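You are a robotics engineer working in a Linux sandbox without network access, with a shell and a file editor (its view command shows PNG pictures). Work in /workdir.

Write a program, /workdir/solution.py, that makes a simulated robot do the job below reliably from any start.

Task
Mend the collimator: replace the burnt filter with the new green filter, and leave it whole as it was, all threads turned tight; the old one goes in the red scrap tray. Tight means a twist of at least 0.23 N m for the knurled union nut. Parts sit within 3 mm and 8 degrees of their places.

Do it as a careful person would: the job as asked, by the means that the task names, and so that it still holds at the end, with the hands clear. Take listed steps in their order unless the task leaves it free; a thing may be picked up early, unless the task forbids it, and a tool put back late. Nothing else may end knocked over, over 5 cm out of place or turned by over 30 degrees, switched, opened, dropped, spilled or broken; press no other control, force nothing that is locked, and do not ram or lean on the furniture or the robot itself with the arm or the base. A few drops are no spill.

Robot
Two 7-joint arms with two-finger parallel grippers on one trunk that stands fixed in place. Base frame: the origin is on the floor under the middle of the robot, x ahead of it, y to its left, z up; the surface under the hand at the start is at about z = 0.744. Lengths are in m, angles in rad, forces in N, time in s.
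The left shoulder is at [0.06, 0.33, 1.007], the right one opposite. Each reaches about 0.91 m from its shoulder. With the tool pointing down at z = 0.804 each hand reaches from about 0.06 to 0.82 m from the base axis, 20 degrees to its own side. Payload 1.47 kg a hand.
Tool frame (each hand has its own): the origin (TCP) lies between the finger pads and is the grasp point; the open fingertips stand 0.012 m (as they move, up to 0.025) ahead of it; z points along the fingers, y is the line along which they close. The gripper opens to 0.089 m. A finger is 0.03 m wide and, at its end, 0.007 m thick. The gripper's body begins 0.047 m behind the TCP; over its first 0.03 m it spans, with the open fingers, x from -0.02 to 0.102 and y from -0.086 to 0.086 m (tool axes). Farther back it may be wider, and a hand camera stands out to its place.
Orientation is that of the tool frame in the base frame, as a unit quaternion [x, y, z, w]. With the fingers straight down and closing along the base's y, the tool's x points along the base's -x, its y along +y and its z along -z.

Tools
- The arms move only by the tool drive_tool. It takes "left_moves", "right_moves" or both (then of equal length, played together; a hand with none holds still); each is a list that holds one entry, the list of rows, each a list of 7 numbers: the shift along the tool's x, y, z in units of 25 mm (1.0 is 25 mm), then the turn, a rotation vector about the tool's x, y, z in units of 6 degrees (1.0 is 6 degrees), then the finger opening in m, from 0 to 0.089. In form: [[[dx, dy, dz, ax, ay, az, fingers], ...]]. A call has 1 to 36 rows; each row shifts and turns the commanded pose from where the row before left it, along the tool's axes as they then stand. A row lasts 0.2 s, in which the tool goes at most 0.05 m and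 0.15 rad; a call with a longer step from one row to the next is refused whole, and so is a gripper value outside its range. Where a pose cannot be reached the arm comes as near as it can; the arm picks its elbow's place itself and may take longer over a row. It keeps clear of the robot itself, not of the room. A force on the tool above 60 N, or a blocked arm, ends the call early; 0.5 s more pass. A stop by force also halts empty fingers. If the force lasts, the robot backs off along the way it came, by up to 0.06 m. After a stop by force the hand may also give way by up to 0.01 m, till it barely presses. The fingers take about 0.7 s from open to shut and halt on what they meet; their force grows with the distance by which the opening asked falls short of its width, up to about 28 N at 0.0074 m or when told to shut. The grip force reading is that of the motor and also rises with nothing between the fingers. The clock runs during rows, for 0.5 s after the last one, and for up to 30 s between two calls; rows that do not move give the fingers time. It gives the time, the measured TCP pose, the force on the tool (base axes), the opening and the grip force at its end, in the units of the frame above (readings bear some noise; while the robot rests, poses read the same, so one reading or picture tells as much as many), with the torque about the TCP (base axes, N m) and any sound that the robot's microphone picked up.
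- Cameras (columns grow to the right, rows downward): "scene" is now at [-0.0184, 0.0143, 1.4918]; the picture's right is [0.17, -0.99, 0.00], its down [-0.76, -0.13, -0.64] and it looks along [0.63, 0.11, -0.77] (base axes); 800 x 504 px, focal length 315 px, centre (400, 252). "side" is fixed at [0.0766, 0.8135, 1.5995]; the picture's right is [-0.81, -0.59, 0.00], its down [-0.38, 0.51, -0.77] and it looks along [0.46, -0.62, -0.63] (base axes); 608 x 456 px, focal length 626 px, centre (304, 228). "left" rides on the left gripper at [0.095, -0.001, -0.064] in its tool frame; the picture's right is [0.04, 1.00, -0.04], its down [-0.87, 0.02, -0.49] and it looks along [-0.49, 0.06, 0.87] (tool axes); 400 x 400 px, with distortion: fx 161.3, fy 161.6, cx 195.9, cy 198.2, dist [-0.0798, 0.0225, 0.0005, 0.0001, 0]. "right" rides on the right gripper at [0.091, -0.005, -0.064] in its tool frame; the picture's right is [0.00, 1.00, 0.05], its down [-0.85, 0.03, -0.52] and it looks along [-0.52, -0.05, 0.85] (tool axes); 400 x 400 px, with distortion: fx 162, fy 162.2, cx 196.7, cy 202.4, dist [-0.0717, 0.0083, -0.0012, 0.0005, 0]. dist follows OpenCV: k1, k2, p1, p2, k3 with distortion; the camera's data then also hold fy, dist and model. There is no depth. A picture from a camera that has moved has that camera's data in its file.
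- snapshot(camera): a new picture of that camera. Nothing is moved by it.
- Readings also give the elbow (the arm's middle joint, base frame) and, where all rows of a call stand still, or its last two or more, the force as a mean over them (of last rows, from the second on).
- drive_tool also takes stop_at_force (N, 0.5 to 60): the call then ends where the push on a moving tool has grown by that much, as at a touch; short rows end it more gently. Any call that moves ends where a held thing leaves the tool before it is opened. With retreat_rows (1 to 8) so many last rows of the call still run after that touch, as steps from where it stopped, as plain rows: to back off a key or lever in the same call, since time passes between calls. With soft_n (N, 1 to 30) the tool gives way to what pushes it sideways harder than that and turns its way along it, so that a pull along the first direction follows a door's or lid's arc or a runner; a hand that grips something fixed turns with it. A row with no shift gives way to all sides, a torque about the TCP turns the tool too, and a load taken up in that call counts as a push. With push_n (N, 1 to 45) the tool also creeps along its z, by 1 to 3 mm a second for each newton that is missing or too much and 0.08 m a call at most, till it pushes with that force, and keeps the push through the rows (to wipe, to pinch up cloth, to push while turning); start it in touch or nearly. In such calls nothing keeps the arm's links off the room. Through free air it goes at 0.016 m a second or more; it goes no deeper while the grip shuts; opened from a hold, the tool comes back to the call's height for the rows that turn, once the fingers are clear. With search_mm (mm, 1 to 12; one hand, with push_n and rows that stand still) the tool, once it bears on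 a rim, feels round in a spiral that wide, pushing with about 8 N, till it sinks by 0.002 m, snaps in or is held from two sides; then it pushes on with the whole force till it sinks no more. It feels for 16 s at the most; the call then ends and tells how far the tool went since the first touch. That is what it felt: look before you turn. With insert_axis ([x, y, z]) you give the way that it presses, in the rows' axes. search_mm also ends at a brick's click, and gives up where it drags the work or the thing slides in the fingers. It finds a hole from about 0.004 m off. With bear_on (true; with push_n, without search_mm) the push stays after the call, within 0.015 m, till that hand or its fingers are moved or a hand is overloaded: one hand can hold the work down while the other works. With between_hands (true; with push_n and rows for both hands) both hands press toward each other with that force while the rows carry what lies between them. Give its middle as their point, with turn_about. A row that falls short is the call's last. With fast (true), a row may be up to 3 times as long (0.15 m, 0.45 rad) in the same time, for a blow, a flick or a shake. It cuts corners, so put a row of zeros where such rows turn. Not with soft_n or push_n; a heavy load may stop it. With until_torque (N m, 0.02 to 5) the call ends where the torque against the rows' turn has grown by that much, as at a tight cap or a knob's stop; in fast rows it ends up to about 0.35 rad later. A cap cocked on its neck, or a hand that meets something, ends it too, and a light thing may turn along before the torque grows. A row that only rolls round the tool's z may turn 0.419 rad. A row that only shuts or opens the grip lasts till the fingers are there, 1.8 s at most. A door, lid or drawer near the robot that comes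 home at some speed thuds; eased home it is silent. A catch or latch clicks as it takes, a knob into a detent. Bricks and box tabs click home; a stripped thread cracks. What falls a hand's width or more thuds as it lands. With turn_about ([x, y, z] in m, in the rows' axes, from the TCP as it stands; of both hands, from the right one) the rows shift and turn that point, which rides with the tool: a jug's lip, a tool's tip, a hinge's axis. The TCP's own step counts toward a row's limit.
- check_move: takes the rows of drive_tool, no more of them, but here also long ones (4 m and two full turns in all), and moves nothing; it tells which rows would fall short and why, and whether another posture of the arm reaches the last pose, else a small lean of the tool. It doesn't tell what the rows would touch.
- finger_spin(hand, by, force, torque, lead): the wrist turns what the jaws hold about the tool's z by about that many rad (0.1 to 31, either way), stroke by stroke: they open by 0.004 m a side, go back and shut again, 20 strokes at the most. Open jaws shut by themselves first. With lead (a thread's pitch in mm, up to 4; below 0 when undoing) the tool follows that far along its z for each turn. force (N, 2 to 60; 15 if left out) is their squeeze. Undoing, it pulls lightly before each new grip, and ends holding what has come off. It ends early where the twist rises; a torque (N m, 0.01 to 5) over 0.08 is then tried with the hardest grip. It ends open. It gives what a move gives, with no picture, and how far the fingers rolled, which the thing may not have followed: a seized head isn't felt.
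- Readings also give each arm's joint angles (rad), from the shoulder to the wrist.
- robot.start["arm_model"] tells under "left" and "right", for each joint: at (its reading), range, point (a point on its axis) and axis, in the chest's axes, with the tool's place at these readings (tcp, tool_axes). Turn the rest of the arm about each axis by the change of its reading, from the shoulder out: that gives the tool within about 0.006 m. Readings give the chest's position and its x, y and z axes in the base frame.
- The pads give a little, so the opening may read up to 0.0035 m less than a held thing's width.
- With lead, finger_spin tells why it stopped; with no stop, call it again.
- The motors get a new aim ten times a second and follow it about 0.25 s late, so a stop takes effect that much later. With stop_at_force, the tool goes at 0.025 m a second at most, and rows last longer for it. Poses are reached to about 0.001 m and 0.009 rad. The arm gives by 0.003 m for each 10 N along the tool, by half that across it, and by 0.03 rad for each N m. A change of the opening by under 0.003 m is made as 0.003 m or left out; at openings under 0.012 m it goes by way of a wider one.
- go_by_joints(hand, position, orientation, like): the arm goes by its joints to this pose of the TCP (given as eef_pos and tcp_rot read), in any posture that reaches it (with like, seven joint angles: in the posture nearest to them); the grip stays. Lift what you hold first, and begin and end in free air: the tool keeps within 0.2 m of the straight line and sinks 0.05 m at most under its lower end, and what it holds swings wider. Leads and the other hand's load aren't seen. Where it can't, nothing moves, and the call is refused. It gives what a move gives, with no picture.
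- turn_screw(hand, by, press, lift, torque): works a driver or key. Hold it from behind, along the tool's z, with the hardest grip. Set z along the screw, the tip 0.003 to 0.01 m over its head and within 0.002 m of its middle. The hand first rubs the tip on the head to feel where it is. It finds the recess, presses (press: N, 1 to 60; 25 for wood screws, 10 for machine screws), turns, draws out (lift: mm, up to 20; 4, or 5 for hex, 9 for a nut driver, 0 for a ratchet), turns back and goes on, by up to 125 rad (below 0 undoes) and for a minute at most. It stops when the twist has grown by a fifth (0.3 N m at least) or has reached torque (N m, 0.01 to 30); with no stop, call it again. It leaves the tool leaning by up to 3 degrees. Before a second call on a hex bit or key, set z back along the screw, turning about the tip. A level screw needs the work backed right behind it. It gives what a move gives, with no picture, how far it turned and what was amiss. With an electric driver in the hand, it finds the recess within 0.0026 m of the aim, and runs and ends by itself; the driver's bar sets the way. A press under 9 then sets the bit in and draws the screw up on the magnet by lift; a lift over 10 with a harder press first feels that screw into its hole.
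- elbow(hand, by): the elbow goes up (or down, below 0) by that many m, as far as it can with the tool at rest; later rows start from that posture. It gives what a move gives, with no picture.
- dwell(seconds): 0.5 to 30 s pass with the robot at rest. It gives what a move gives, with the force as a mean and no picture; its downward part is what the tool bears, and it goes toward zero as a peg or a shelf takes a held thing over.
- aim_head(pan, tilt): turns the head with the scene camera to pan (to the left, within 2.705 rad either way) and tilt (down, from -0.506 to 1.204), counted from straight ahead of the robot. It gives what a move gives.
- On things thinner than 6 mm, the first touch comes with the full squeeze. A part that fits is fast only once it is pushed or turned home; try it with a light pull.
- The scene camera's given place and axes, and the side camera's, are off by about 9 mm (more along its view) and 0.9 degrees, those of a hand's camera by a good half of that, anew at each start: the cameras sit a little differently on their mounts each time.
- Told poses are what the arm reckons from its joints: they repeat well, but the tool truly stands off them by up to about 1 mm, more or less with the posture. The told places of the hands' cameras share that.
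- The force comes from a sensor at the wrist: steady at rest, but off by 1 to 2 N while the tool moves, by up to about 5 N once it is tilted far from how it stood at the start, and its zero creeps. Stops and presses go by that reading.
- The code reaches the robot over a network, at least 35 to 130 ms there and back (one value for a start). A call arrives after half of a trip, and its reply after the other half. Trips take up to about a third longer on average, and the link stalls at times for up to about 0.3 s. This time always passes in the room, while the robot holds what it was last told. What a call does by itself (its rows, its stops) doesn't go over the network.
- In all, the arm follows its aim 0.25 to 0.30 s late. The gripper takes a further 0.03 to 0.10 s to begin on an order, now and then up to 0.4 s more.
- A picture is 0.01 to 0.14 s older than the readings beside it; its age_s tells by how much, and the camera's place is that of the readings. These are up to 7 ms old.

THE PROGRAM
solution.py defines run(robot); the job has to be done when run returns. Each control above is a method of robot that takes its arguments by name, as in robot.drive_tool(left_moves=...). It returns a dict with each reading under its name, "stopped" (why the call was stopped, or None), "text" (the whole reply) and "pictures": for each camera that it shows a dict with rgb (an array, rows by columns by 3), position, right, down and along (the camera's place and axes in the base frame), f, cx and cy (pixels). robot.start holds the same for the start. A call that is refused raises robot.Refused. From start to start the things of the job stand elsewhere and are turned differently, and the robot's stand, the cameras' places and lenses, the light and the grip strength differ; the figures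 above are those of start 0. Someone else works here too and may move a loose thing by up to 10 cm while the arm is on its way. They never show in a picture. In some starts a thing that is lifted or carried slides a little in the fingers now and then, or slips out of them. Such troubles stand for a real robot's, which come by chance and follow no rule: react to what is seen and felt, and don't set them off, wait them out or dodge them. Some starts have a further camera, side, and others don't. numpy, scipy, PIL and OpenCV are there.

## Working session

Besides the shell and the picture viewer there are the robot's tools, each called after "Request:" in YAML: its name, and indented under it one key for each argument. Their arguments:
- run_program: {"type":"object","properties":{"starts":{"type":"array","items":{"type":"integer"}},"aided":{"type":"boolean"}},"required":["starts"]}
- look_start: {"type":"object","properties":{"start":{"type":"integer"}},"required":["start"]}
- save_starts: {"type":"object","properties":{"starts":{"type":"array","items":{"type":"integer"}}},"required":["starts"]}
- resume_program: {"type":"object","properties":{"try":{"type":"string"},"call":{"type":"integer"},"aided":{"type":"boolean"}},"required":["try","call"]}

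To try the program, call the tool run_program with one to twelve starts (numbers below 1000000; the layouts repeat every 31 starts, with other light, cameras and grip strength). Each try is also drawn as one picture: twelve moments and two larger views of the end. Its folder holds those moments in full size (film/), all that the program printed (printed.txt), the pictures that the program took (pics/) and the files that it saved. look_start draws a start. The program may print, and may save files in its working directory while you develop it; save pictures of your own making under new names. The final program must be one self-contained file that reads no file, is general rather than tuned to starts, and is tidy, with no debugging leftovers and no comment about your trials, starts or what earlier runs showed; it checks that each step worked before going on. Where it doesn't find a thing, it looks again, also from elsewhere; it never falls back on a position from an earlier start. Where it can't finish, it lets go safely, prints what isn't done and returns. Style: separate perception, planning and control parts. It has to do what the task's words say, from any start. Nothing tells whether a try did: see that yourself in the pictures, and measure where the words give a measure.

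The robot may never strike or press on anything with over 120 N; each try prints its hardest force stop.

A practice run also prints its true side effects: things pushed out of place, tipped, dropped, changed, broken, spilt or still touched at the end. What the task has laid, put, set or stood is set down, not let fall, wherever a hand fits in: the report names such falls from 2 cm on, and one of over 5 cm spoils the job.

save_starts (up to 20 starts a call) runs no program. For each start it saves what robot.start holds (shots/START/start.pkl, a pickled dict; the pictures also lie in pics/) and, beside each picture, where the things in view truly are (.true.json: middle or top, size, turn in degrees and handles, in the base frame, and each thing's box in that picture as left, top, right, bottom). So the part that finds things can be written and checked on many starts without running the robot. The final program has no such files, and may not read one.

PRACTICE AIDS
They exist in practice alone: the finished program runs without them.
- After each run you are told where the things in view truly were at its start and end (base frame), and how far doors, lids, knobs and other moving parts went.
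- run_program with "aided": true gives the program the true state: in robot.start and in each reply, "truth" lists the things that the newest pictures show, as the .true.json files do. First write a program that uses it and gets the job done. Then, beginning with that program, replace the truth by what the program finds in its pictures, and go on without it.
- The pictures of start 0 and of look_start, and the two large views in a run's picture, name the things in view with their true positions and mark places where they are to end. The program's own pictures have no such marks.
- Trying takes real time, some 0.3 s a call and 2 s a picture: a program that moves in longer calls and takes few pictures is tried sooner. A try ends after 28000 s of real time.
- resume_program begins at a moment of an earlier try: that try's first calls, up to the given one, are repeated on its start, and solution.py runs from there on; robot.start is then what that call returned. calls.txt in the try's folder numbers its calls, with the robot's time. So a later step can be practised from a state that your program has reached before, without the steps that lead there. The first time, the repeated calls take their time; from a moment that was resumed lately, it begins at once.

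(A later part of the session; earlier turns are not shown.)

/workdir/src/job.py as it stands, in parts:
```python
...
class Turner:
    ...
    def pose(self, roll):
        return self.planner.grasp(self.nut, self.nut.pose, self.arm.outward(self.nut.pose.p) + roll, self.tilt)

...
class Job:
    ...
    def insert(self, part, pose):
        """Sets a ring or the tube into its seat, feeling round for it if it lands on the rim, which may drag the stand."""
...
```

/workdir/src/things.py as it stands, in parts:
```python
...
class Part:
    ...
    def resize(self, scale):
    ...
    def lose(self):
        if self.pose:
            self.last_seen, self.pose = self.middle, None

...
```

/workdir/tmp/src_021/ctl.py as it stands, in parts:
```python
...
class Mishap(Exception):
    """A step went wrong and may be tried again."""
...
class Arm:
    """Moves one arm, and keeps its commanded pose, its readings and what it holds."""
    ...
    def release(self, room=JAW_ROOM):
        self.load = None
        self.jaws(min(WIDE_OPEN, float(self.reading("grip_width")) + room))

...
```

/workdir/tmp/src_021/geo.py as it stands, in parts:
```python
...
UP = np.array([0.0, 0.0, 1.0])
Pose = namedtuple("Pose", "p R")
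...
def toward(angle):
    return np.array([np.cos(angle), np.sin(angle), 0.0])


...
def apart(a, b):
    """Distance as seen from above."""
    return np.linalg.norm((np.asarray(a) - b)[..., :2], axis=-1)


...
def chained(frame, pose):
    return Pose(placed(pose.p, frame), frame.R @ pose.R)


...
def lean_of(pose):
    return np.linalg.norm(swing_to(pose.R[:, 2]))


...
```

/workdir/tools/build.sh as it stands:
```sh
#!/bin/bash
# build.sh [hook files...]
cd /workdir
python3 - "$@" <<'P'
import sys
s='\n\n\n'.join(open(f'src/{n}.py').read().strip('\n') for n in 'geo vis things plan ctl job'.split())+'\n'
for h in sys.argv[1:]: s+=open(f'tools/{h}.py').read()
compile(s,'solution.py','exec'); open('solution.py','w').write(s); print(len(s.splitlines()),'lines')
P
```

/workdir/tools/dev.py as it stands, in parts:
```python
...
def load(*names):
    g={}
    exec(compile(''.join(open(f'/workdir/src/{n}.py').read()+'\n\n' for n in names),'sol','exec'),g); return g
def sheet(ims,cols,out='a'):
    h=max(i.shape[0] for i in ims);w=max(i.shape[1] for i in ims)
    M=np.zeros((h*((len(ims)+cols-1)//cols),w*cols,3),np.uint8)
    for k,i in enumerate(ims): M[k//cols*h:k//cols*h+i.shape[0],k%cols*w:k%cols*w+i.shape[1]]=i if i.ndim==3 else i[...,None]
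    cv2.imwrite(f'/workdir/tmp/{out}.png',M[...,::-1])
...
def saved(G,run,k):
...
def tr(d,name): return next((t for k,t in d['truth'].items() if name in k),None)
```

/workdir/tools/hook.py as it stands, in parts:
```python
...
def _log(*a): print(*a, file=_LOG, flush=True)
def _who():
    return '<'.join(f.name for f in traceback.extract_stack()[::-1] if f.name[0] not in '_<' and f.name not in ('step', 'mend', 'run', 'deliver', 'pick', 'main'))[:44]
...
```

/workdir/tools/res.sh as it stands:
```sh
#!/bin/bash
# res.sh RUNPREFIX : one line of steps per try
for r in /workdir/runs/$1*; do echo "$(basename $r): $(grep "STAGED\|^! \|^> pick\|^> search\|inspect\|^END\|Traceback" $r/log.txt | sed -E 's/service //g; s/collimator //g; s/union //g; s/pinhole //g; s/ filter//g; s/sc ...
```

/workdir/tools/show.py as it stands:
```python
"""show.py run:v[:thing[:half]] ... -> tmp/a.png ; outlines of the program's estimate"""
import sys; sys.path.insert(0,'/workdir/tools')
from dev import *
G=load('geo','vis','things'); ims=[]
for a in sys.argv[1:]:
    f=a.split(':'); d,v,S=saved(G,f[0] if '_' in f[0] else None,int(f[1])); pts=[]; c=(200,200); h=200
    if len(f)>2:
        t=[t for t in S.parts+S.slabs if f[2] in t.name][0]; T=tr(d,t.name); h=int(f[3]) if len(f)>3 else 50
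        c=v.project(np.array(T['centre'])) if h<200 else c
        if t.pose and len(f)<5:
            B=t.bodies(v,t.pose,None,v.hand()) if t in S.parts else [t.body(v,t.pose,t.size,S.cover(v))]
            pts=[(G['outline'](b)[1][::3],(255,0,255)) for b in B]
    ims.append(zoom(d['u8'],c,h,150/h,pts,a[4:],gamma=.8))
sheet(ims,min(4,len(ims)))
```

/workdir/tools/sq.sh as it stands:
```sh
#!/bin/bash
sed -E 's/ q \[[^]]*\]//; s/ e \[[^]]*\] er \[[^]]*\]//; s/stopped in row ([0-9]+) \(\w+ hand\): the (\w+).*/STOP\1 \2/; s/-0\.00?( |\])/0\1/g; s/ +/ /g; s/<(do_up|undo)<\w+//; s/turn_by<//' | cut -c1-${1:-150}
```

```bash
cd /workdir; tools/res.sh 023 900; grep "draw_out\|^! \|jaws<grip n\|V.* sight<reach" runs/023_start120/log.txt | tools/sq.sh 140 | head -50
```

```text
023_start120: green>s !(fingers met something on the way t) ?green [.87 87/90] green>s !(fingers met something on the way t) ?green [.88 87/90] green>s !(fingers met something on the way t) ?green [.89 88/90] green>s ?green [.07 0/0] green>s ?green [.05 0/0] green>s !(jaws missed the green')) ?green [.08 0/0] green>s disc>s !(jaws missed the disc')) ?disc [.92 106/109] disc>s ?disc [.80 92/90] disc>s ?disc [.86 0/0] disc>s tube>s nut>s 1220
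V8 call21 sight<reach_round
! pick: Mishap('the fingers met something on the way to the green filter')
V17 call42 sight<reach_round
! pick: Mishap('the fingers met something on the way to the green filter')
V26 call63 sight<reach_round
! pick: Mishap('the fingers met something on the way to the green filter')
D83 t525 l go<travel<draw_out n7 p [792.6 89.7 823. ] roll 1.34 tilt 0.60 F [0.1 0.1 0. ] Tz -0.01 w 0.0 
D84 t527 l feel<touch_down<draw_out n8 p [791.9 88.4 791.4] roll 1.37 tilt 0.60 F [0.4 0.2 0.2] Tz -0.01 w 0.0 
D85 t530 l feel<touch_down<draw_out n18 p [792.9 88.9 785.8] roll 1.37 tilt 0.60 F [0.8 0.1 1. ] Tz 0.00 w 0.0 STOP11 force
D86 t531 l feel<touch_down<draw_out n12 p [792.1 88.1 785.9] roll 1.37 tilt 0.60 F [ 0.8 -0.4 1.1] Tz 0.02 w 0.0 STOP4 force
D87 t536 l draw_out n19 p [763.9 101.3 777.4] roll 1.45 tilt 0.60 F [0.4 0.1 0.1] Tz 0.00 w 0.0 
D88 t538 l feel<draw_out n9 p [763.1 100.6 817.6] roll 1.41 tilt 0.60 F [0.5 0.4 0. ] Tz -0.01 w 0.0 
D97 t551 l go<travel<draw_out n7 p [779.7 100.4 813.8] roll 0.71 tilt 0.60 F [0.3 0.2 0.1] Tz -0.03 w 0.0 
D98 t553 l feel<touch_down<draw_out n8 p [780. 101.8 782.7] roll 0.73 tilt 0.60 F [0.2 0.3 0.4] Tz -0.03 w 0.0 
D99 t557 l feel<touch_down<draw_out n19 p [781. 101.2 771.9] roll 0.74 tilt 0.60 F [0.3 0.2 0.7] Tz -0.03 w 0.0 STOP16 force
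D100 t561 l draw_out n18 p [761.3 120.9 771.9] roll 0.76 tilt 0.61 F [ 0.8 -0.3 6.9] Tz -0.02 w 0.0 
D101 t564 l feel<draw_out n9 p [758.9 123. 805.5] roll 0.73 tilt 0.60 F [0.4 0.1 0.2] Tz -0.02 w 0.0 
V43 call111 sight<reach_round
D114 t581 l jaws<grip n1 p [757.7 122.2 765. ] roll 0.78 tilt 0.50 F [ 0.4 -0.1 0.5] Tz 0.00 w 0.0 
! pick: Mishap('the jaws missed the green filter')
V52 call135 sight<reach_round
D138 t615 l jaws<grip n1 p [742.4 180. 762.6] roll -1.12 tilt 0.17 F [ 0.8 -0.2 0.3] Tz -0.02 w 26.0 
V56 call149 sight<reach_round
D152 t642 l jaws<grip n1 p [681.3 102.1 762.5] roll 2.00 tilt -0.30 F [ 0.4 -0.5 0.7] Tz 0.20 w 36.4 
! pick: Mishap('the jaws missed the pinhole disc')
V65 call173 sight<reach_round
D176 t681 l jaws<grip n1 p [682.9 98.1 765.8] roll -0.72 tilt 0.00 F [0.7 0.1 0.2] Tz 0.00 w 28.1 
V72 call196 sight<reach_round
D199 t728 l jaws<grip n1 p [632.8 119.1 769.5] roll 0.62 tilt 0.60 F [0. 0. 0.1] Tz -0.01 w 26.0 
V79 call217 sight<reach_round
D220 t760 l jaws<grip n1 p [639.9 204.5 770.3] roll -0.07 tilt 0.17 F [0.3 0. 0.4] Tz -0.01 w 26.4 
V83 call231 sight<reach_round
D234 t781 l jaws<grip n1 p [542.2 238.2 785.1] roll -1.40 tilt 0.17 F [0.6 0. 0.4] Tz -0.01 w 13.3 
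V87 call245 sight<reach_round
D248 t802 l jaws<grip n1 p [547.9 133.8 790.7] roll 0.04 tilt 0.17 F [ 0.5 -0.3 0.1] Tz 0.00 w 44.0 
```

```bash
cd /workdir; grep -B5 -A7 "^V43 " runs/023_start120/log.txt | tools/sq.sh 140; grep -B1 -A6 "^V56 " runs/023_start120/log.txt | tools/sq.sh 140; python3 - <<'E'
import sys; sys.path.insert(0,'/workdir/tools')
from dev import *
G=load('geo','vis','things')
for k in (42,43,44,48,56):
    d,v,S=saved(G,'023_start120',k); print(k,S.new.pose and S.new.middle*1e3,(tr(d,'green f') or {}).get('centre'),(tr(d,'green f') or {}).get('tilt'),S.table,S.disc.middle*1e3,S.disc.pose.R[:,2])
E
python3 tools/show.py 023_start120:43:green:100 023_start120:56:disc:80 023_start120:62:disc:50 023_start120:63:disc:50
```

```text
D108 t573 l go<travel<look_round<search n10 p [686.3 25.6 835.3] roll 1.75 tilt 0.60 F [0.4 0. 0. ] Tz 0.02 w 69.5 
V42 call109 look_round<search
 S inspect green filter True share 1.05 moved None err [-0.7 -0.7 -0.5] lean 0/0
> pick green filter / service stand
D110 t577 l go<travel<reach_round n8 p [757.2 122.4 804.9] roll 0.75 tilt 0.50 F [0.4 0. 0.2] Tz -0.02 w 44.9 
V43 call111 sight<reach_round
 S follow green filter False share 0.01 moved [0. 0. 0.] err [ 16.3 -54.7 -0.5] lean 0/0
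D112 t578 l go<reach_round n2 p [757.7 122.2 797.2] roll 0.75 tilt 0.50 F [0.3 0.4 0.2] Tz -0.04 w 44.9 
D113 t580 l feel<reach_round n7 p [757.8 122.2 765.1] roll 0.78 tilt 0.50 F [ 0.1 -0.1 0.2] Tz -0.01 w 44.9 
D114 t581 l jaws<grip n1 p [757.7 122.2 765. ] roll 0.78 tilt 0.50 F [ 0.4 -0.1 0.5] Tz 0.00 w 0.0 
D115 t582 l grip n2 p [757.7 122.2 765. ] roll 0.78 tilt 0.50 F [ 0.2 -0.2 0.3] Tz 0.00 w 0.0 
! pick: Mishap('the jaws missed the green filter')
> back_off 
D148 t637 l go<travel<reach_round n15 p [680.2 104.2 802.3] roll 2.02 tilt -0.30 F [0.6 0. 0.2] Tz -0.03 w 44.0 
V56 call149 sight<reach_round
 S follow pinhole disc True share 0.80 moved [ 1.8 -2. 0. ] err [ 0.6 -1.3 0.1] lean 104/112
D150 t638 l go<reach_round n2 p [681.9 101.6 794.3] roll 2.02 tilt -0.30 F [0.6 0.2 0.2] Tz -0.03 w 44.0 
D151 t640 l feel<reach_round n7 p [681.4 102.5 761.3] roll 1.99 tilt -0.30 F [ 0.4 -0.1 0.1] Tz -0.02 w 44.0 
D152 t642 l jaws<grip n1 p [681.3 102.1 762.5] roll 2.00 tilt -0.30 F [ 0.4 -0.5 0.7] Tz 0.20 w 36.4 
D153 t643 l grip n2 p [681.4 102.1 762.6] roll 2.00 tilt -0.30 F [ 0.6 -0.3 0.7] Tz 0.20 w 36.4 
! pick: Mishap('the jaws missed the pinhole disc')
42 None [0.76, 0.123, 0.739] 0 0.7308391837147854 [687.42  89.85 746.13] [-0.66  0.71 -0.24]
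43 [759.34 122.29 738.48] [0.743, 0.177, 0.739] 0 0.7308391837147854 [687.42  89.85 746.13] [-0.66  0.71 -0.24]
44 None [0.743, 0.177, 0.739] 0 0.7308391837147854 [687.42  89.85 746.13] [-0.66  0.71 -0.24]
48 None [0.743, 0.177, 0.739] 0 0.7308391837147854 [687.47  89.83 746.13] [-0.66  0.71 -0.24]
56 [704.62  20.01 775.42] [0.706, 0.019, 0.776] 0 0.7308391837147854 [686.8   90.65 746.13] [-0.66  0.71 -0.24]
```

```bash
cd /workdir; cat > tools/drops2.py <<'E'


# ---- dev: staged drops right over the stand
_rng = None; _go0 = Arm.go; _done = []
def _go(self, *corners):
    global _rng
    if _rng is None: _rng = np.random.default_rng(int(abs(self.robot.start['pictures']['left']['f']) * 1000) + 2)
    part, S = self.load, _S['job'].scene
    if part and 'travel<bring_over' in _who() and len(_done) < 3 and part.name not in _done and lean_of(part.pose) < .05:
        off = apart(part.middle, S.plate.pose.p) < .01; on = apart(chained(corners[-1], self.held).p, S.plate.pose.p) < .01
        if (off or on) and _rng.random() < (.45 if off else .6):
            if on: _go0(self, *corners)
            elif len(corners) > 1 and apart(corners[0].p, self.aim.p) < .001: _go0(self, corners[0])
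            d = _rng.uniform(.004, .017 if part is S.nut else .013) * toward(_rng.uniform(0, 6.3))
            _go0(self, Pose(self.aim.p + d - (on * _rng.uniform(0, .02)) * UP, self.aim.R))
            _done.append(part.name); _log('STAGED drop', part.name, d * 1e3)
            self.release(0.006); part.lose(); self.opening = 0.0
            raise Mishap('staged ' + part.name.split()[-1])
    return _go0(self, *corners)
Arm.go = _go
E
tools/build.sh hook drops2
```

```text
1902 lines
```

Request:
run_program:
  starts: [124,125,126,127,128,129,130,131]
  aided: true

```text
start 124: the program ran to its end; ended at 572 s after 354 calls; force stops 0; side effects: none; picture: runs/024_start124/film.png
truly, at the start (base frame, m): collimator service stand middle [0.588, 0.057, 0.764], turned -86.0 degrees; green filter middle [0.467, 0.213, 0.756], turned 177.0 degrees; brass collimator tube middle [0.588, 0.057, 0.836], turned -86.0 degrees; knurled union nut middle [0.588, 0.057, 0.799], turned -86.0 degrees; red scrap tray top [0.6, -0.116, 0.749], turned 94.0 degrees; long-stemmed green ball middle [0.485, -0.276, 0.796], turned -27.0 degrees; red scrap tray middle [0.6, -0.116, 0.759], turned -86.0 degrees; crystallising dish middle [0.372, 0.02, 0.759], turned -90.0 degrees; service board middle [0.56, 0.219, 0.748], turned -84.0 degrees; reagent jar middle [0.481, 0.448, 0.799], turned 121.0 degrees
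truly, at the end (base frame, m): collimator service stand middle [0.592, 0.058, 0.764], turned 21.0 degrees; green filter middle [0.591, 0.058, 0.789], turned -136.0 degrees; blue pinhole disc middle [0.591, 0.058, 0.801], turned 53.0 degrees; brass collimator tube middle [0.591, 0.058, 0.836], turned 53.0 degrees; knurled union nut middle [0.592, 0.058, 0.799], turned 6.0 degrees; burnt filter middle [0.585, -0.113, 0.756], turned -29.0 degrees; red scrap tray top [0.6, -0.116, 0.749], turned 94.0 degrees; reagent jar middle [0.481, 0.448, 0.799], turned 121.0 degrees; long-stemmed green ball middle [0.485, -0.276, 0.796], turned -27.0 degrees; lint-free cloth middle [0.633, -0.496, 0.855], its own corners [[0.729, -0.558, 0.855], [0.695, -0.404, 0.856], [0.541, -0.436, 0.857], [0.575, -0.589, 0.856]], 100% lying open; service board middle [0.56, 0.219, 0.748], turned -84.0 degrees
Trying again: staged tube.
Trying again: staged filter.
Trying again: staged nut.

start 125: the program ran to its end; ended at 671 s after 383 calls; force stops 0; side effects: none; picture: runs/024_start125/film.png
truly, at the start (base frame, m): collimator service stand middle [0.621, -0.035, 0.75], turned -85.0 degrees; green filter middle [0.657, 0.172, 0.746], turned 171.0 degrees; brass collimator tube middle [0.621, -0.035, 0.821], turned -85.0 degrees; knurled union nut middle [0.621, -0.035, 0.785], turned -85.0 degrees; red scrap tray top [0.596, -0.192, 0.735], turned 85.0 degrees; crystallising dish middle [0.413, -0.069, 0.747], turned -127.0 degrees; conical flask middle [0.429, -0.403, 0.803], turned 92.0 degrees; red scrap tray middle [0.596, -0.192, 0.746], turned -95.0 degrees; service board middle [0.595, 0.205, 0.735], turned -90.0 degrees
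truly, at the end (base frame, m): collimator service stand middle [0.621, -0.035, 0.75], turned -85.0 degrees; green filter middle [0.621, -0.036, 0.774], turned 154.0 degrees; blue pinhole disc middle [0.621, -0.036, 0.786], turned 43.0 degrees; brass collimator tube middle [0.621, -0.036, 0.821], turned -77.0 degrees; knurled union nut middle [0.621, -0.035, 0.785], turned -141.0 degrees; burnt filter middle [0.598, -0.192, 0.743], turned -150.0 degrees; red scrap tray top [0.597, -0.192, 0.735], turned 85.0 degrees; conical flask middle [0.429, -0.403, 0.803], turned 92.0 degrees; lint-free cloth middle [0.675, -0.52, 0.842], its own corners [[0.774, -0.579, 0.842], [0.734, -0.426, 0.843], [0.581, -0.463, 0.844], [0.621, -0.616, 0.842]], 100% lying open
Trying again: the union nut slipped out.
Trying again: staged disc.
Trying again: staged nut.

start 126: the program ran to its end; ended at 1291 s after 709 calls; force stops 0; side effects: none; picture: runs/024_start126/film.png
truly, at the start (base frame, m): collimator service stand middle [0.691, 0.054, 0.754], turned -91.0 degrees; green filter middle [0.546, 0.199, 0.749], turned -9.0 degrees; brass collimator tube middle [0.691, 0.054, 0.827], turned -91.0 degrees; knurled union nut middle [0.691, 0.054, 0.789], turned -91.0 degrees; red scrap tray top [0.652, -0.162, 0.738], turned 63.0 degrees; crystallising dish middle [0.473, -0.04, 0.748], turned -128.0 degrees; red scrap tray middle [0.652, -0.162, 0.747], turned -117.0 degrees; service board middle [0.603, 0.226, 0.738], turned -97.0 degrees; solvent bottle middle [0.495, 0.468, 0.839], turned 123.0 degrees; lint-free cloth middle [0.698, -0.479, 0.845], its own corners [[0.795, -0.539, 0.845], [0.759, -0.386, 0.846], [0.605, -0.42, 0.847],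 [0.642, -0.573, 0.846]], 100% lying open
truly, at the end (base frame, m): collimator service stand middle [0.69, 0.055, 0.754], turned -91.0 degrees; green filter middle [0.69, 0.054, 0.779], turned -104.0 degrees; blue pinhole disc middle [0.69, 0.054, 0.791], turned 100.0 degrees; brass collimator tube middle [0.757, 0.161, 0.746], turned -37.0 degrees; knurled union nut middle [0.764, 0.172, 0.756], turned -24.0 degrees; burnt filter middle [0.661, -0.169, 0.746], turned -36.0 degrees; red scrap tray top [0.652, -0.162, 0.738], turned 63.0 degrees; solvent bottle middle [0.495, 0.468, 0.839], turned 123.0 degrees; lint-free cloth middle [0.698, -0.479, 0.845], its own corners [[0.795, -0.539, 0.845], [0.759, -0.386, 0.846], [0.605, -0.42, 0.847], [0.642, -0.573, 0.846]], 100% lying open
Trying again: staged nut.
Stopped: too much has gone wrong. Not done: put the collimator together and tighten its nut.

start 127: the program ran to its end; ended at 661 s after 391 calls; force stops 0; side effects: none; picture: runs/024_start127/film.png
truly, at the start (base frame, m): collimator service stand middle [0.674, 0.009, 0.762], turned -76.0 degrees; green filter middle [0.631, 0.156, 0.757], turned -62.0 degrees; brass collimator tube middle [0.674, 0.009, 0.834], turned -76.0 degrees; knurled union nut middle [0.674, 0.009, 0.797], turned -76.0 degrees; red scrap tray top [0.701, -0.156, 0.746], turned 129.0 degrees; crystallising dish middle [0.474, -0.05, 0.758], turned -127.0 degrees; solvent bottle middle [0.528, 0.418, 0.847], turned -24.0 degrees; service board middle [0.652, 0.17, 0.746], turned -86.0 degrees; red scrap tray middle [0.701, -0.156, 0.757], turned -51.0 degrees
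truly, at the end (base frame, m): collimator service stand middle [0.673, 0.009, 0.762], turned -76.0 degrees; green filter middle [0.673, 0.01, 0.786], turned -56.0 degrees; blue pinhole disc middle [0.673, 0.009, 0.799], turned -105.0 degrees; brass collimator tube middle [0.674, 0.009, 0.834], turned -91.0 degrees; knurled union nut middle [0.673, 0.009, 0.797], turned -66.0 degrees; burnt filter middle [0.715, -0.165, 0.754], turned 67.0 degrees; red scrap tray top [0.702, -0.159, 0.746], turned 127.0 degrees; solvent bottle middle [0.528, 0.418, 0.847], turned -24.0 degrees
Trying again: staged nut.
Trying again: staged tube.
Trying again: staged filter.
Trying again: the jaws missed the pinhole disc.

start 128: the program ran to its end; ended at 559 s after 329 calls; force stops 0; side effects: none; picture: runs/024_start128/film.png
truly, at the start (base frame, m): collimator service stand middle [0.581, -0.046, 0.762], turned -139.0 degrees; green filter middle [0.573, 0.18, 0.757], turned -90.0 degrees; brass collimator tube middle [0.581, -0.046, 0.834], turned -139.0 degrees; knurled union nut middle [0.581, -0.046, 0.797], turned -139.0 degrees; red scrap tray top [0.585, -0.212, 0.746], turned 98.0 degrees; service board middle [0.547, 0.148, 0.746], turned -81.0 degrees; crystallising dish middle [0.401, -0.044, 0.757], turned -155.0 degrees; red scrap tray middle [0.585, -0.212, 0.756], turned -82.0 degrees; lint-free cloth middle [0.609, -0.562, 0.853], its own corners [[0.704, -0.626, 0.853], [0.673, -0.472, 0.854], [0.519, -0.5, 0.855], [0.55, -0.654, 0.853]], 100% lying open; laundry basket middle [0.744, 0.367, 0.786], turned -180.0 degrees; blue lab t-shirt middle [0.766, 0.375, 0.789], its own corners (two of the hem, then the upper outer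 ends) [[0.757, 0.469, 0.75], [0.785, 0.364, 0.747], [0.636, 0.455, 0.758], [0.826, 0.444, 0.747]], the middle of its top edge [0.734, 0.264, 0.75], 12% lying open; collimator leaflet middle [0.813, -0.109, 0.875], turned -91.0 degrees
truly, at the end (base frame, m): collimator service stand middle [0.576, -0.048, 0.762], turned -139.0 degrees; green filter middle [0.576, -0.048, 0.787], turned -8.0 degrees; brass collimator tube middle [0.576, -0.049, 0.834], turned 146.0 degrees; knurled union nut middle [0.576, -0.048, 0.797], turned -121.0 degrees; burnt filter middle [0.585, -0.213, 0.754], turned -101.0 degrees; red scrap tray top [0.586, -0.212, 0.746], turned 98.0 degrees; lint-free cloth middle [0.609, -0.562, 0.853], its own corners [[0.704, -0.626, 0.853], [0.673, -0.472, 0.854], [0.519, -0.5, 0.855], [0.55, -0.654, 0.853]], 100% lying open
Trying again: staged tube.
Trying again: staged disc.
Trying again: staged nut.

start 129: the program ran to its end; ended at 1016 s after 578 calls; force stops 0; side effects: none; picture: runs/024_start129/film.png
truly, at the start (base frame, m): collimator service stand middle [0.701, -0.071, 0.761], turned -103.0 degrees; green filter middle [0.724, 0.031, 0.753], turned 3.0 degrees; brass collimator tube middle [0.701, -0.071, 0.828], turned -103.0 degrees; knurled union nut middle [0.701, -0.071, 0.794], turned -103.0 degrees; red scrap tray top [0.637, -0.266, 0.746], turned 130.0 degrees; solvent bottle middle [0.446, -0.452, 0.847], turned 55.0 degrees; red scrap tray middle [0.637, -0.266, 0.756], turned -50.0 degrees; lint-free cloth middle [0.654, -0.589, 0.853], its own corners [[0.745, -0.659, 0.853], [0.724, -0.503, 0.854], [0.568, -0.521, 0.855], [0.589, -0.677, 0.854]], 100% lying open; crystallising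 dish middle [0.528, -0.078, 0.758], turned -125.0 degrees; service board middle [0.688, 0.114, 0.746], turned -91.0 degrees
truly, at the end (base frame, m): collimator service stand middle [0.699, -0.07, 0.761], turned -103.0 degrees; green filter middle [0.699, -0.07, 0.784], turned 171.0 degrees; blue pinhole disc middle [0.699, -0.07, 0.795], turned -103.0 degrees; brass collimator tube middle [0.698, -0.07, 0.828], turned 10.0 degrees; knurled union nut middle [0.699, -0.07, 0.794], turned -170.0 degrees; burnt filter middle [0.634, -0.266, 0.753], turned -135.0 degrees; red scrap tray top [0.637, -0.266, 0.746], turned 130.0 degrees; solvent bottle middle [0.446, -0.452, 0.847], turned 55.0 degrees; lint-free cloth middle [0.654, -0.589, 0.853], its own corners [[0.745, -0.659, 0.853], [0.724, -0.503, 0.854], [0.568, -0.521, 0.855], [0.589, -0.677, 0.854]], 100% lying open
Trying again: staged tube.
Trying again: the green filter slipped out.
Trying again: staged filter.
Trying again: staged disc.
Trying again: the collimator tube slipped out.

start 130: the program ran to its end; ended at 620 s after 380 calls; force stops 0; side effects: none; picture: runs/024_start130/film.png
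truly, at the start (base frame, m): collimator service stand middle [0.651, 0.048, 0.768], turned -111.0 degrees; green filter middle [0.614, 0.208, 0.764], turned -34.0 degrees; brass collimator tube middle [0.651, 0.048, 0.839], turned -111.0 degrees; knurled union nut middle [0.651, 0.048, 0.803], turned -111.0 degrees; red scrap tray top [0.639, -0.138, 0.752], turned 54.0 degrees; bench cleaner spray middle [0.528, 0.428, 0.883], turned 99.0 degrees; crystallising dish middle [0.497, -0.012, 0.763], turned -64.0 degrees; conical flask middle [0.499, -0.351, 0.821], turned 102.0 degrees; service board middle [0.67, 0.215, 0.752], turned -103.0 degrees; red scrap tray middle [0.639, -0.138, 0.763], turned -126.0 degrees
truly, at the end (base frame, m): collimator service stand middle [0.651, 0.047, 0.768], turned -111.0 degrees; green filter middle [0.651, 0.047, 0.792], turned -81.0 degrees; blue pinhole disc middle [0.652, 0.047, 0.804], turned 107.0 degrees; brass collimator tube middle [0.651, 0.047, 0.839], turned -103.0 degrees; knurled union nut middle [0.651, 0.047, 0.803], turned -33.0 degrees; burnt filter middle [0.636, -0.133, 0.76], turned -65.0 degrees; red scrap tray top [0.639, -0.138, 0.752], turned 54.0 degrees; bench cleaner spray middle [0.528, 0.428, 0.883], turned 99.0 degrees; conical flask middle [0.499, -0.351, 0.821], turned 102.0 degrees; lint-free cloth middle [0.712, -0.503, 0.859], its own corners [[0.806, -0.568, 0.859], [0.777, -0.414, 0.86], [0.622, -0.44, 0.861], [0.651, -0.595, 0.859]], 100% lying open; long-stemmed green ball middle [0.651, 0.481, 0.804], turned 90.0 degrees
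truly, parts that move: white sample mailer right inner wall turns from 90 (shut) to 0 (open) degrees: -0 at the start, -0 to -0 on the way, -0 at the end
Trying again: the union nut slipped out.
Trying again: staged tube.
Trying again: staged disc.
Trying again: staged filter.
Trying again: the jaws missed the pinhole disc.

start 131: the program ran to its end; ended at 569 s after 330 calls; force stops 0; side effects: none; picture: runs/024_start131/film.png
truly, at the start (base frame, m): collimator service stand middle [0.597, 0.017, 0.769], turned -88.0 degrees; green filter middle [0.623, 0.21, 0.764], turned -78.0 degrees; brass collimator tube middle [0.597, 0.017, 0.84], turned -88.0 degrees; knurled union nut middle [0.597, 0.017, 0.803], turned -88.0 degrees; red scrap tray top [0.646, -0.148, 0.753], turned 97.0 degrees; crystallising dish middle [0.516, -0.103, 0.764], turned -131.0 degrees; reagent jar middle [0.502, -0.296, 0.803], turned -116.0 degrees; red scrap tray middle [0.646, -0.148, 0.763], turned -83.0 degrees; lab bottle middle [0.555, 0.412, 0.82], turned 119.0 degrees; service board middle [0.64, 0.166, 0.753], turned -89.0 degrees
truly, at the end (base frame, m): collimator service stand middle [0.593, 0.017, 0.769], turned -91.0 degrees; green filter middle [0.594, 0.017, 0.793], turned -117.0 degrees; blue pinhole disc middle [0.594, 0.017, 0.805], turned -66.0 degrees; brass collimator tube middle [0.594, 0.017, 0.84], turned -99.0 degrees; knurled union nut middle [0.593, 0.017, 0.803], turned 142.0 degrees; burnt filter middle [0.654, -0.164, 0.761], turned 12.0 degrees; red scrap tray top [0.646, -0.148, 0.753], turned 97.0 degrees; lab bottle middle [0.555, 0.412, 0.82], turned 119.0 degrees; reagent jar middle [0.502, -0.296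, 0.803], turned -116.0 degrees; lint-free cloth middle [0.716, -0.524, 0.86], its own corners [[0.816, -0.58, 0.86], [0.773, -0.429, 0.861], [0.622, -0.469, 0.862], [0.664, -0.62, 0.86]], 100% lying open
Trying again: staged nut.
Trying again: staged disc.
Trying again: staged filter.
```

```bash
cd /workdir; tools/res.sh 024 520; grep "track service stand\|^> do_up\|^> undo\|STAGED" runs/024_start124/log.txt | sed -E 's/.*yaw //' | uniq | paste -sd' '; grep -A26 "^> undo" runs/024_start124/log.txt | head -60 | tools/sq.sh 140
```

```text
024_start124: ?green [.04 37/39] nut>b tube>b DROP [.81 0/0] tube>b disc>b burnt>t DROP burnt>t green>s ?green [.03 0/0] green>s disc>s tube>s nut>s DROP nut>b nut>s 868
024_start125: ?green [.08 0/0] nut>b !(nut slipped out')) ?nut [.74 180/180] tube>b disc>b DROP [.93 180/180] burnt>t green>s disc>s ?disc [.89 0/0] disc>s tube>s nut>s ?nut [.84 87/90] nut>s ?nut [.76 0/0] nut>s DROP nut>b nut>s 971
024_start126: ?green [.06 0/0] nut>b DROP x.43 x.00 [.86 142/0] ?tube x.21 x.00 x.15 x.00 x.35 x.26 x.39 [.46 0/94] ?nut [.79 88/90] burnt>t green>s disc>s ?disc [.87 0/0] disc>s tube>s ?tube [.49 0/94] tube>s ?tube [.50 0/94] tube>s ?tube x.42 [.59 19/94] tube>s ?tube [.51 22/94] tube>s ?tube [.56 9/94] tube>s ?tube [.53 9/94] tube>s ?tube [.53 7/94] tube>s ?tube [.48 12/94] tube>s ?tube [.51 9/94] tube>s ?tube [.52 8/94] tube>s ?tube [.51 7/94] tube>s ?tube [.52 8/94] tube>s ?tube [.53 17/94] tube>s ?tube [.53 7/94] tube>s ?tu
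024_start127: ?green [.98 0/0] nut>b DROP nut>b tube>b DROP x.00 ?tube [.83 100/100] disc>b burnt>t DROP [.93 180/0] burnt>t ?burnt [.00 0/0] green>s disc>s !(jaws missed the disc')) ?disc [.85 0/0] disc>s tube>s ?tube [.92 0/0] tube>s nut>s 963
024_start128: ?green [.06 0/0] nut>b tube>b DROP tube>b disc>b DROP disc>b burnt>t green>s disc>s tube>s nut>s DROP [.70 25/25] nut>b nut>s 825
024_start129: ?green [.05 38/38] nut>b tube>b DROP x.12 ?tube [.77 102/101] disc>b burnt>t green>s !(green slipped out')) ?green [.90 88/90] green>s ?green [.88 92/90] green>s ?green [.06 0/0] green>s DROP [.06 0/0] green>b green>s disc>s DROP disc>b disc>s tube>s ?tube [.78 102/100] tube>s ?tube [.89 101/100] tube>s ?tube [.80 101/100] tube>s ?tube [.84 102/101] tube>s ?tube [.86 102/101] tube>s !(tube slipped out')) ?tube [.93 101/101] tube>s ?tube [.89 0/0] tube>s nut>s 1305
024_start130: ?green [.06 0/0] nut>b !(nut slipped out')) nut>b tube>b DROP tube>b disc>b DROP disc>b burnt>t DROP [.98 180/0] burnt>t ?burnt [.98 0/0] green>s disc>s !(jaws missed the disc')) ?disc [.86 144/0] disc>s ?disc [.93 0/0] disc>s tube>s nut>s 882
024_start131: ?green [.04 0/0] nut>b DROP [.80 25/26] nut>b tube>b disc>b DROP disc>b burnt>t DROP [.93 180/0] burnt>t ?burnt [.00 0/0] green>s disc>s tube>s nut>s 881
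-86.0 > undo  -86.0 STAGED drop collimator tube [5.2 8.4 0. ] -86.0 STAGED drop burnt filter [3.4 4.4 0. ] -86.0 STAGED drop union nut [-6.3 -6.6  0. ] -86.0 > undo  21.0 > do_up 
> undo 
D41 t75 l regrip n4 p [589. 56.6 828.2] roll -2.61 tilt -0.01 F [-0.2 0.1 0. ] Tz -0.01 w 62.8 
D42 t77 l jaws<grip<regrip n1 p [588.5 57.1 828.3] roll -2.61 tilt -0.01 F [0. 0.2 0.2] Tz 0.00 w 44.8 
D43 t78 l nudge<bear_down<loosen n1 p [588.5 57.1 828.3] roll -2.61 tilt -0.01 F [-3.7 2.2 6.7] Tz 0.01 w 44.8 
D44 t78 l nudge<bear_down<loosen n1 p [588.5 57.1 828.3] roll -2.61 tilt -0.01 F [-4.7 3.4 12.3] Tz -0.01 w 44.8 
D45 t79 l nudge<bear_down<loosen n1 p [588.5 57.1 828.3] roll -2.61 tilt -0.01 F [-6.7 3.3 17. ] Tz 0.01 w 44.8 
D46 t80 l nudge<bear_down<loosen n1 p [588.4 57.1 828.2] roll -2.61 tilt -0.02 F [-2.9 1.2 15.9] Tz 0.01 w 44.8 
D47 t81 l nudge<bear_down<loosen n1 p [588.5 57.1 827.9] roll -2.54 tilt -0.01 F [-4.7 2.8 19.6] Tz -0.30 w 44.8 
D48 t81 l nudge<bear_down<loosen n1 p [588.3 57.2 827.7] roll -2.47 tilt -0.02 F [ 0.5 0.4 15.4] Tz -0.32 w 44.8 
D49 t82 l nudge<bear_down<loosen n1 p [588.4 57.1 827.7] roll -2.39 tilt -0.02 F [-2. 1.3 17.2] Tz -0.26 w 44.8 
D50 t83 l nudge<bear_down<loosen n1 p [588.2 57.2 827.6] roll -2.33 tilt -0.02 F [ 0.6 -0.7 15.3] Tz -0.19 w 44.8 
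D51 t84 l nudge<bear_down<loosen n1 p [588.2 57.2 827.6] roll -2.25 tilt -0.02 F [-0.3 0.9 17.5] Tz -0.14 w 44.8 
D52 t84 l nudge<bear_down<loosen n1 p [588.2 57.2 827.6] roll -2.18 tilt -0.02 F [ 1.1 -1. 15.5] Tz -0.08 w 44.8 
D53 t85 l nudge<ease_off<loosen n1 p [588.2 57.2 827.6] roll -2.18 tilt -0.02 F [ 1.4 -0.7 10.4] Tz -0.07 w 44.8 
D54 t86 l nudge<ease_off<loosen n1 p [588.2 57.3 827.6] roll -2.18 tilt -0.02 F [ 4. -2. 5.5] Tz -0.07 w 44.8 
D55 t87 l nudge<ease_off<loosen n1 p [588.2 57.3 827.6] roll -2.18 tilt -0.02 F [ 4.1 -2.7 1.4] Tz -0.06 w 44.8 
D56 t88 l nudge<ease_off<loosen n1 p [588.3 57.3 827.6] roll -2.18 tilt -0.01 F [ 2. -1.2 1.5] Tz -0.08 w 44.8 
D57 t88 l nudge<ease_off<loosen n1 p [588.3 57.3 827.6] roll -2.18 tilt -0.01 F [ 2.8 -1.6 0.1] Tz -0.07 w 44.8 
D58 t89 l nudge<ease_off<loosen n1 p [588.3 57.3 827.6] roll -2.18 tilt -0.01 F [ 1.3 -1.4 0.8] Tz -0.07 w 44.8 
D59 t90 l nudge<ease_off<loosen n1 p [588.3 57.3 827.6] roll -2.18 tilt -0.01 F [ 2.4 -1.9 0.1] Tz -0.08 w 44.8 
D60 t92 l nudge<ease_off<loosen n1 p [588.4 57.3 827.6] roll -2.18 tilt -0.01 F [ 0.2 -0.1 -2.5] Tz -0.06 w 44.8 
D61 t92 l nudge<ease_off<loosen n1 p [588.4 57.3 827.6] roll -2.18 tilt -0.01 F [-1.1 1.1 0.2] Tz -0.06 w 44.8 
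D62 t95 l stroke n10 p [588.4 57.3 828. ] roll -1.08 tilt 0.00 F [2.5 0.8 0. ] Tz -0.04 w 44.8 
D63 t98 l stroke n10 p [588.5 56.9 828.1] roll -0.01 tilt 0 F [ 0. 0.8 -0.1] Tz -0.01 w 44.8 
D64 t100 l stroke n10 p [588.6 56.9 828.4] roll 1.07 tilt 0 F [ 0.1 0.1 -0.2] Tz -0.01 w 44.8 
D65 t103 l stroke n10 p [588.6 57. 828.6] roll 2.16 tilt 0 F [-0.5 0.7 0.1] Tz -0.01 w 44.8 
D66 t104 l feel<lifts_off n6 p [588.6 57. 828.6] roll 2.16 tilt 0 F [-1.2 1. 0.3] Tz 0.03 w 44.8 STOP4 force
--
> undo 
D274 t427 l regrip n4 p [588.9 56.6 833.2] roll -2.21 tilt 0 F [0.3 0.4 0.2] Tz 0.01 w 62.8 
D275 t429 l jaws<grip<regrip n1 p [588.9 57. 833.3] roll -2.21 tilt 0.00 F [-0.9 2.8 0.9] Tz -0.01 w 44.8 
D276 t431 l feel<lifts_off n6 p [588.9 57. 833.3] roll -2.21 tilt 0.00 F [-0.3 1.9 0.2] Tz 0.03 w 44.8 STOP4 force
D277 t435 l stroke n11 p [589.1 55.6 832.7] roll -1.03 tilt 0.00 F [-1.3 0.3 0.4] Tz -0.45 w 44.8 
D278 t438 l stroke n11 p [591.4 56.4 833.9] roll 0.16 tilt 0.00 F [-2.1 0.6 0.3] Tz 0.02 w 44.8 
D279 t440 l stroke n11 p [591.5 56.8 835.2] roll 1.37 tilt 0.00 F [ 1.8 -3.8 -0.9] Tz 0.01 w 44.8 
D280 t443 l stroke n11 p [591.4 57.5 835. ] roll 2.56 tilt -0.01 F [ 3. -0.5 -1. ] Tz 0.01 w 44.8 
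D281 t445 l feel<lifts_off n6 p [590.6 57.1 842.6] roll 2.56 tilt 0 F [ 0.3 0.3 -0.5] Tz 0.01 w 44.8 
V70 call282 lift<unscrew
 S follow union nut True share 0.63 moved [-2.6 3.7 0. ] err [-1.8 2.4 1.7] lean 0/4
D283 t449 l feel<lift<unscrew n18 p [590.1 57.8 930.9] roll 2.57 tilt 0 F [ 0.2 0.4 -0.6] Tz 0.01 w 44.8 
> deliver union nut / service board / service board
D284 t455 l go<travel<bring_over n25 p [555. 220. 843.3] roll 0.02 tilt 0.00 F [ 0.2 0.1 -0.8] Tz 0.01 w 44.8 
V71 call285 bring_over
 S track service board True share 0.99 moved [-0.1 -0. 0. ] err [-0.2 0.4 -0.7] yaw -84.0
D286 t457 l feel<touch_down<set_down n8 p [556.2 219.8 812.2] roll 0.01 tilt 0 F [ 0.3 0.4 -0.7] Tz 0.02 w 44.8 
D287 t459 l feel<touch_down<set_down n19 p [556.4 219.5 807. ] roll 0.01 tilt 0.00 F [0.2 0.1 0.4] Tz 0.01 w 44.8 STOP7 force
D288 t460 l feel<touch_down<set_down n14 p [556.4 219.5 807. ] roll 0.01 tilt 0.00 F [0.3 0.2 0.3] Tz 0.01 w 44.8 STOP4 force
D289 t461 l jaws<release<set_down n1 p [556.4 219.5 807. ] roll 0.01 tilt 0.00 F [0.2 0.1 0. ] Tz 0.01 w 62.8 
D290 t463 l go<set_down n3 p [556.3 219.4 847.1] roll 0.01 tilt 0.00 F [0.3 0.2 0.3] Tz 0.01 w 62.8 
V72 call291 set_down
 S follow union nut True share 0.72 moved [-5.6 1.3 0. ] err [-0.2 0.9 -0.1] lean 0/0
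> pick union nut / service stand
D292 t464 l go<travel<reach_round n4 p [555. 220.6 843.8] roll 0.01 tilt 0 F [0.2 0. 0.1] Tz 0.01 w 62.8 
V73 call293 sight<reach_round
 S follow union nut True share 0.72 moved [-0.4 -0. 0. ] err [-0.5 0.9 -0.1] lean 0/0
```

```bash
cd /workdir; for r in 127 130; do grep -B12 -m1 "^! pick.*missed" runs/024_start$r/log.txt | grep -v "^V" | tools/sq.sh 140 | tail -8; grep -A12 "^> deliver pinhole disc / service board" runs/024_start$r/log.txt | grep "follow\|release\|STAGED" | tools/sq.sh 140;  done; grep "draw_out n\|inspect coll\|jaws<grip n\|release<set" runs/024_start129/log.txt | grep -v "feel\|travel" | tail -18 | tools/sq.sh 130; echo; grep -l "stroke.*undo.*torque\|stroke<undo.*stopped" runs/0{13,14,15,16,17,18,19,21,24}*/log.txt
```

```text
> pick pinhole disc / service stand
D242 t402 l go<travel<reach_round n10 p [581.9 214.7 819.7] roll 0.20 tilt 0.17 F [0.1 0. 0.5] Tz 0.01 w 44.5 
 S follow pinhole disc True share 0.92 moved [-0.2 -0.3 0. ] err [-0.8 0.2 -0.2] lean 0/0
D244 t403 l go<reach_round n2 p [582.9 214.6 812.8] roll 0.21 tilt 0.17 F [0.1 0.3 0.4] Tz 0.01 w 44.5 
D245 t404 l feel<reach_round n7 p [582.7 214.1 780.6] roll 0.27 tilt 0.17 F [0.5 0.1 0.6] Tz 0.00 w 44.5 
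D246 t406 l jaws<grip n1 p [583.4 214.8 780.4] roll 0.28 tilt 0.17 F [-0.3 0.3 0.3] Tz 0.02 w 0.0 
D247 t407 l grip n2 p [583.4 214.8 780.3] roll 0.28 tilt 0.17 F [-0.3 0.2 0.4] Tz 0.02 w 0.0 
! pick: Mishap('the jaws missed the pinhole disc')
D181 t307 r jaws<release<set_down n1 p [583.7 212.6 781.9] roll -0.55 tilt 0.34 F [ 0.1 0. -0.3] Tz 0.01 w 44.5 
 S follow pinhole disc True share 0.92 moved [ 0. -0.2 0. ] err [-0.7 0.2 -0.2] lean 0/0
D250 t409 l go<travel<reach_round n10 p [621.3 284.7 824.7] roll -0.46 tilt 0 F [0.3 0.2 0.6] Tz 0.01 w 43.9 
 S follow pinhole disc True share 0.99 moved [0.3 0.2 0. ] err [-0.2 0.7 -1. ] lean 0/0
D252 t410 l go<reach_round n2 p [622.1 285.6 817.8] roll -0.46 tilt 0 F [0.4 0.3 0.8] Tz 0.00 w 43.9 
D253 t412 l feel<reach_round n7 p [629.4 283.4 797.7] roll -0.44 tilt 0.02 F [0.4 0.3 0.8] Tz 0.01 w 43.9 
D254 t413 l reach_round n1 p [631.4 284.6 797.7] roll -0.43 tilt 0.03 F [-0.1 0.1 1. ] Tz 0.00 w 43.9 STOP1 arm
D255 t414 l jaws<grip n1 p [630.9 283.4 797.5] roll -0.43 tilt 0.03 F [0.3 0.2 0.7] Tz 0.00 w 0.0 hardest press of base, trunk or arm so far
D256 t416 l grip n2 p [630.9 283.4 797.5] roll -0.43 tilt 0.03 F [0.2 0.2 0.6] Tz 0.00 w 0.0 hardest press of base, trunk or arm so far: 56 
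! pick: Mishap('the jaws missed the pinhole disc')
STAGED drop pinhole disc [-5.1 4. 0. ]
D163 t269 l jaws<release<travel<bring_over n1 p [645. 50.9 845.8] roll -0.11 tilt 0 F [ 0.5 -0.1 0.5] Tz 0.00 w 32.0 
D164 t270 l jaws<release<back_off n1 p [644.9 50.9 845.8] roll -0.11 tilt 0 F [ 0.3 -0.2 0.5] Tz 0.00 w 50.2 
D185 t298 l jaws<release<set_down n1 p [623.6 281.8 785.4] roll -0.77 tilt 0.00 F [0.7 0. 0.3] Tz 0.00 w 43.9 
 S follow pinhole disc True share 1.00 moved [-1.4 2.9 0. ] err [-0.3 0.6 -1. ] lean 0/0
D288 t471 l jaws<release<set_down n1 p [602. 167.3 790.1] roll 2.89 tilt 0.45 F [0.3 0.5 0.5] Tz 0.06 w 43.9 hardest press of base, trunk or
 S inspect collimator tube True share 0.78 moved None err [-0.3 -1.1 0.4] lean 102/100
D363 t618 r go<rest<use<draw_out n8 p [ 674.7 -113.8 1080. ] roll 0.45 tilt 0.60 F [ 1.2 1.3 -1.4] Tz -0.01 w 69.6 
D368 t637 l draw_out n19 p [806.5 -21. 770.6] roll 0.23 tilt 0.60 F [-3.5 0.5 6.5] Tz 0.00 w 0.0 
 S inspect collimator tube True share 0.89 moved None err [-0.3 0.1 -0.4] lean 101/100
D378 t652 l go<rest<use<draw_out n8 p [ 669. 12.7 1080.6] roll 0.74 tilt 0.30 F [ 0. -0.4 0.2] Tz -0.01 w 70.1 
D383 t672 r draw_out n19 p [805.1 -17.7 773.9] roll 0.57 tilt 0.60 F [ 1.3 1.1 -1.1] Tz 0.01 w 0.0 
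 S inspect collimator tube True share 0.80 moved None err [-0.2 -0.5 0.1] lean 101/100
D396 t698 r draw_out n18 p [804.1 -27.1 780.7] roll 0.88 tilt 0.60 F [ 1.1 1.4 -1.4] Tz 0.03 w 0.0 
 S inspect collimator tube True share 0.84 moved None err [ 0. -0.5 1.1] lean 102/101
D409 t724 r draw_out n18 p [803.7 2.7 779.7] roll -0.50 tilt 0.60 F [ 0.6 0.7 -0.6] Tz -0.04 w 0.0 
 S inspect collimator tube True share 0.86 moved None err [-0.3 -0.7 0.8] lean 102/101
D424 t747 r jaws<grip n1 p [792.5 -44.7 768.9] roll -0.22 tilt 0.50 F [ 0.2 0.5 -0.9] Tz -0.02 w 57.9 
 S inspect collimator tube True share 0.93 moved None err [ 0.2 -0.3 -0.2] lean 101/101
D454 t805 r jaws<grip n1 p [668.5 40.8 779.2] roll 1.86 tilt 0.75 F [-0.1 1.8 -1.2] Tz 0.08 w 12.0 
D461 t819 r jaws<release<set_down n1 p [607.9 65.4 796.7] roll 1.77 tilt -0.75 F [ 0. 0.2 -1.2] Tz 0.01 w 30.4 
 S inspect collimator tube True share 0.89 moved None err [-0.4 -0.2 0.6] lean 0/0
D477 t847 l jaws<grip n1 p [618.9 60.1 793.2] roll 2.17 tilt 0.34 F [-0.1 -0.3 0.9] Tz 0.01 w 12.5 
D492 t871 l jaws<grip n1 p [624.6 117.8 799.7] roll 0.45 tilt 0.34 F [ 0. -0.4 -0.6] Tz -0.01 w 41.3 

runs/021_start116/log.txtgrep: runs/014*/log.txt: No such file or directory
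grep: runs/016*/log.txt: No such file or directory
```

```bash
cd /workdir; for f in $(grep -l "hardest press" runs/*/log.txt); do echo "$f: $(grep -m1 "hardest press" $f | sed -E 's/ e \[[^]]*\] er \[[^]]*\]//; s/ +/ /g' | cut -c1-260)"; grep -o "so far: .*" $f | uniq | tail -1; done; grep "^D25[0-4] " runs/024_start130/log.txt | cut -c1-300; cat runs/024_start130/printed.txt | tail -3; grep "^V.* call251" runs/024_start130/log.txt;  grep "^V.* call243" runs/024_start127/log.txt; grep "stroke<undo.*stopped" runs/021_start116/log.txt | tools/sq.sh; ls runs/024_start130/film
```

```text
runs/024_start130/log.txt: D254 t413 l reach_round n1 p [631.4 284.6 797.7] roll -0.43 tilt 0.03 F [-0.1 0.1 1. ] Tz 0.00 w 43.9 q [-0.2 0.6 0.3 1.8 -0.3 0.7 -0.4] stopped in row 1 (left hand): the arm was blocked (forearm on somethin hardest press of base, trunk or arm so far: 56 N|sto
so far: 56 N|stops so far: 1
D250 t409 l go<travel<reach_round n10 p [621.3 284.7 824.7] e [-0.2  0.2 -0.6] er [-1.  3. -2.] roll -0.46 tilt -0.00 F [0.3 0.2 0.6] Tz 0.01 w 43.9 q [-0.2  0.5  0.3  1.8 -0.2  0.9 -0.5]  
D252 t410 l go<reach_round n2 p [622.1 285.6 817.8] e [0.3 0.9 0.5] er [-3.  3. -2.] roll -0.46 tilt -0.00 F [0.4 0.3 0.8] Tz 0.00 w 43.9 q [-0.2  0.5  0.3  1.8 -0.2  0.8 -0.5]  
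D253 t412 l feel<reach_round n7 p [629.4 283.4 797.7] e [ 7.8 -0.7 12.4] er [  0. -23.  -7.] roll -0.44 tilt 0.02 F [0.4 0.3 0.8] Tz 0.01 w 43.9 q [-0.2  0.6  0.3  1.8 -0.2  0.8 -0.4]  
D254 t413 l reach_round n1 p [631.4 284.6 797.7] e [10.7 -0.  12.4] er [  8. -43.  -0.] roll -0.43 tilt 0.03 F [-0.1  0.1  1. ] Tz 0.00 w 43.9 q [-0.2  0.6  0.3  1.8 -0.3  0.7 -0.4] stopped in row 1 (left hand): the arm was blocked (forearm on somethin hardest press of base, trunk or arm so far: 56 
Trying again: staged disc.
Trying again: staged filter.
Trying again: the jaws missed the pinhole disc.
V64 call251 sight<reach_round
V56 call243 sight<reach_round
D113 t196 r stroke n11 p [ 700. -168.2 832. ] roll -2.43 tilt 0.01 F [ 0. -2. -0.1] Tz 0.02 w 47.6 STOP4 torque
00_0s.png
01_24s.png
02_49s.png
03_88s.png
04_112s.png
05_142s.png
06_180s.png
07_231s.png
08_289s.png
09_404s.png
10_502s.png
11_620s.png
```

```bash
cd /workdir; python3 - <<'E'
import sys; sys.path.insert(0,'/workdir/tools')
from dev import *
G=load('geo','vis','things'); ims=[]
for f in ('08_289s','09_404s'):
    im=cv2.imread(f'runs/024_start130/film/{f}.png')[...,::-1]; ims.append(cv2.resize(im,(560,int(560*im.shape[0]/im.shape[1]))))
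d,v,S=saved(G,'024_start130',3); ims.append(d['u8'])
d,v,S=saved(G,'024_start127',56); ims.append(d['u8'])
sheet(ims,2)
for k in range(55,63):
    d,v,S=saved(G,'024_start127',k); print(k,(tr(d,'disc') or {}).get('centre'))
E
```

```text
55 [0.586, 0.214, 0.757]
56 [0.586, 0.214, 0.757]
57 [0.606, 0.126, 0.757]
58 [0.606, 0.126, 0.757]
59 [0.606, 0.126, 0.757]
60 [0.606, 0.126, 0.757]
61 [0.606, 0.126, 0.757]
62 [0.606, 0.126, 0.757]
```

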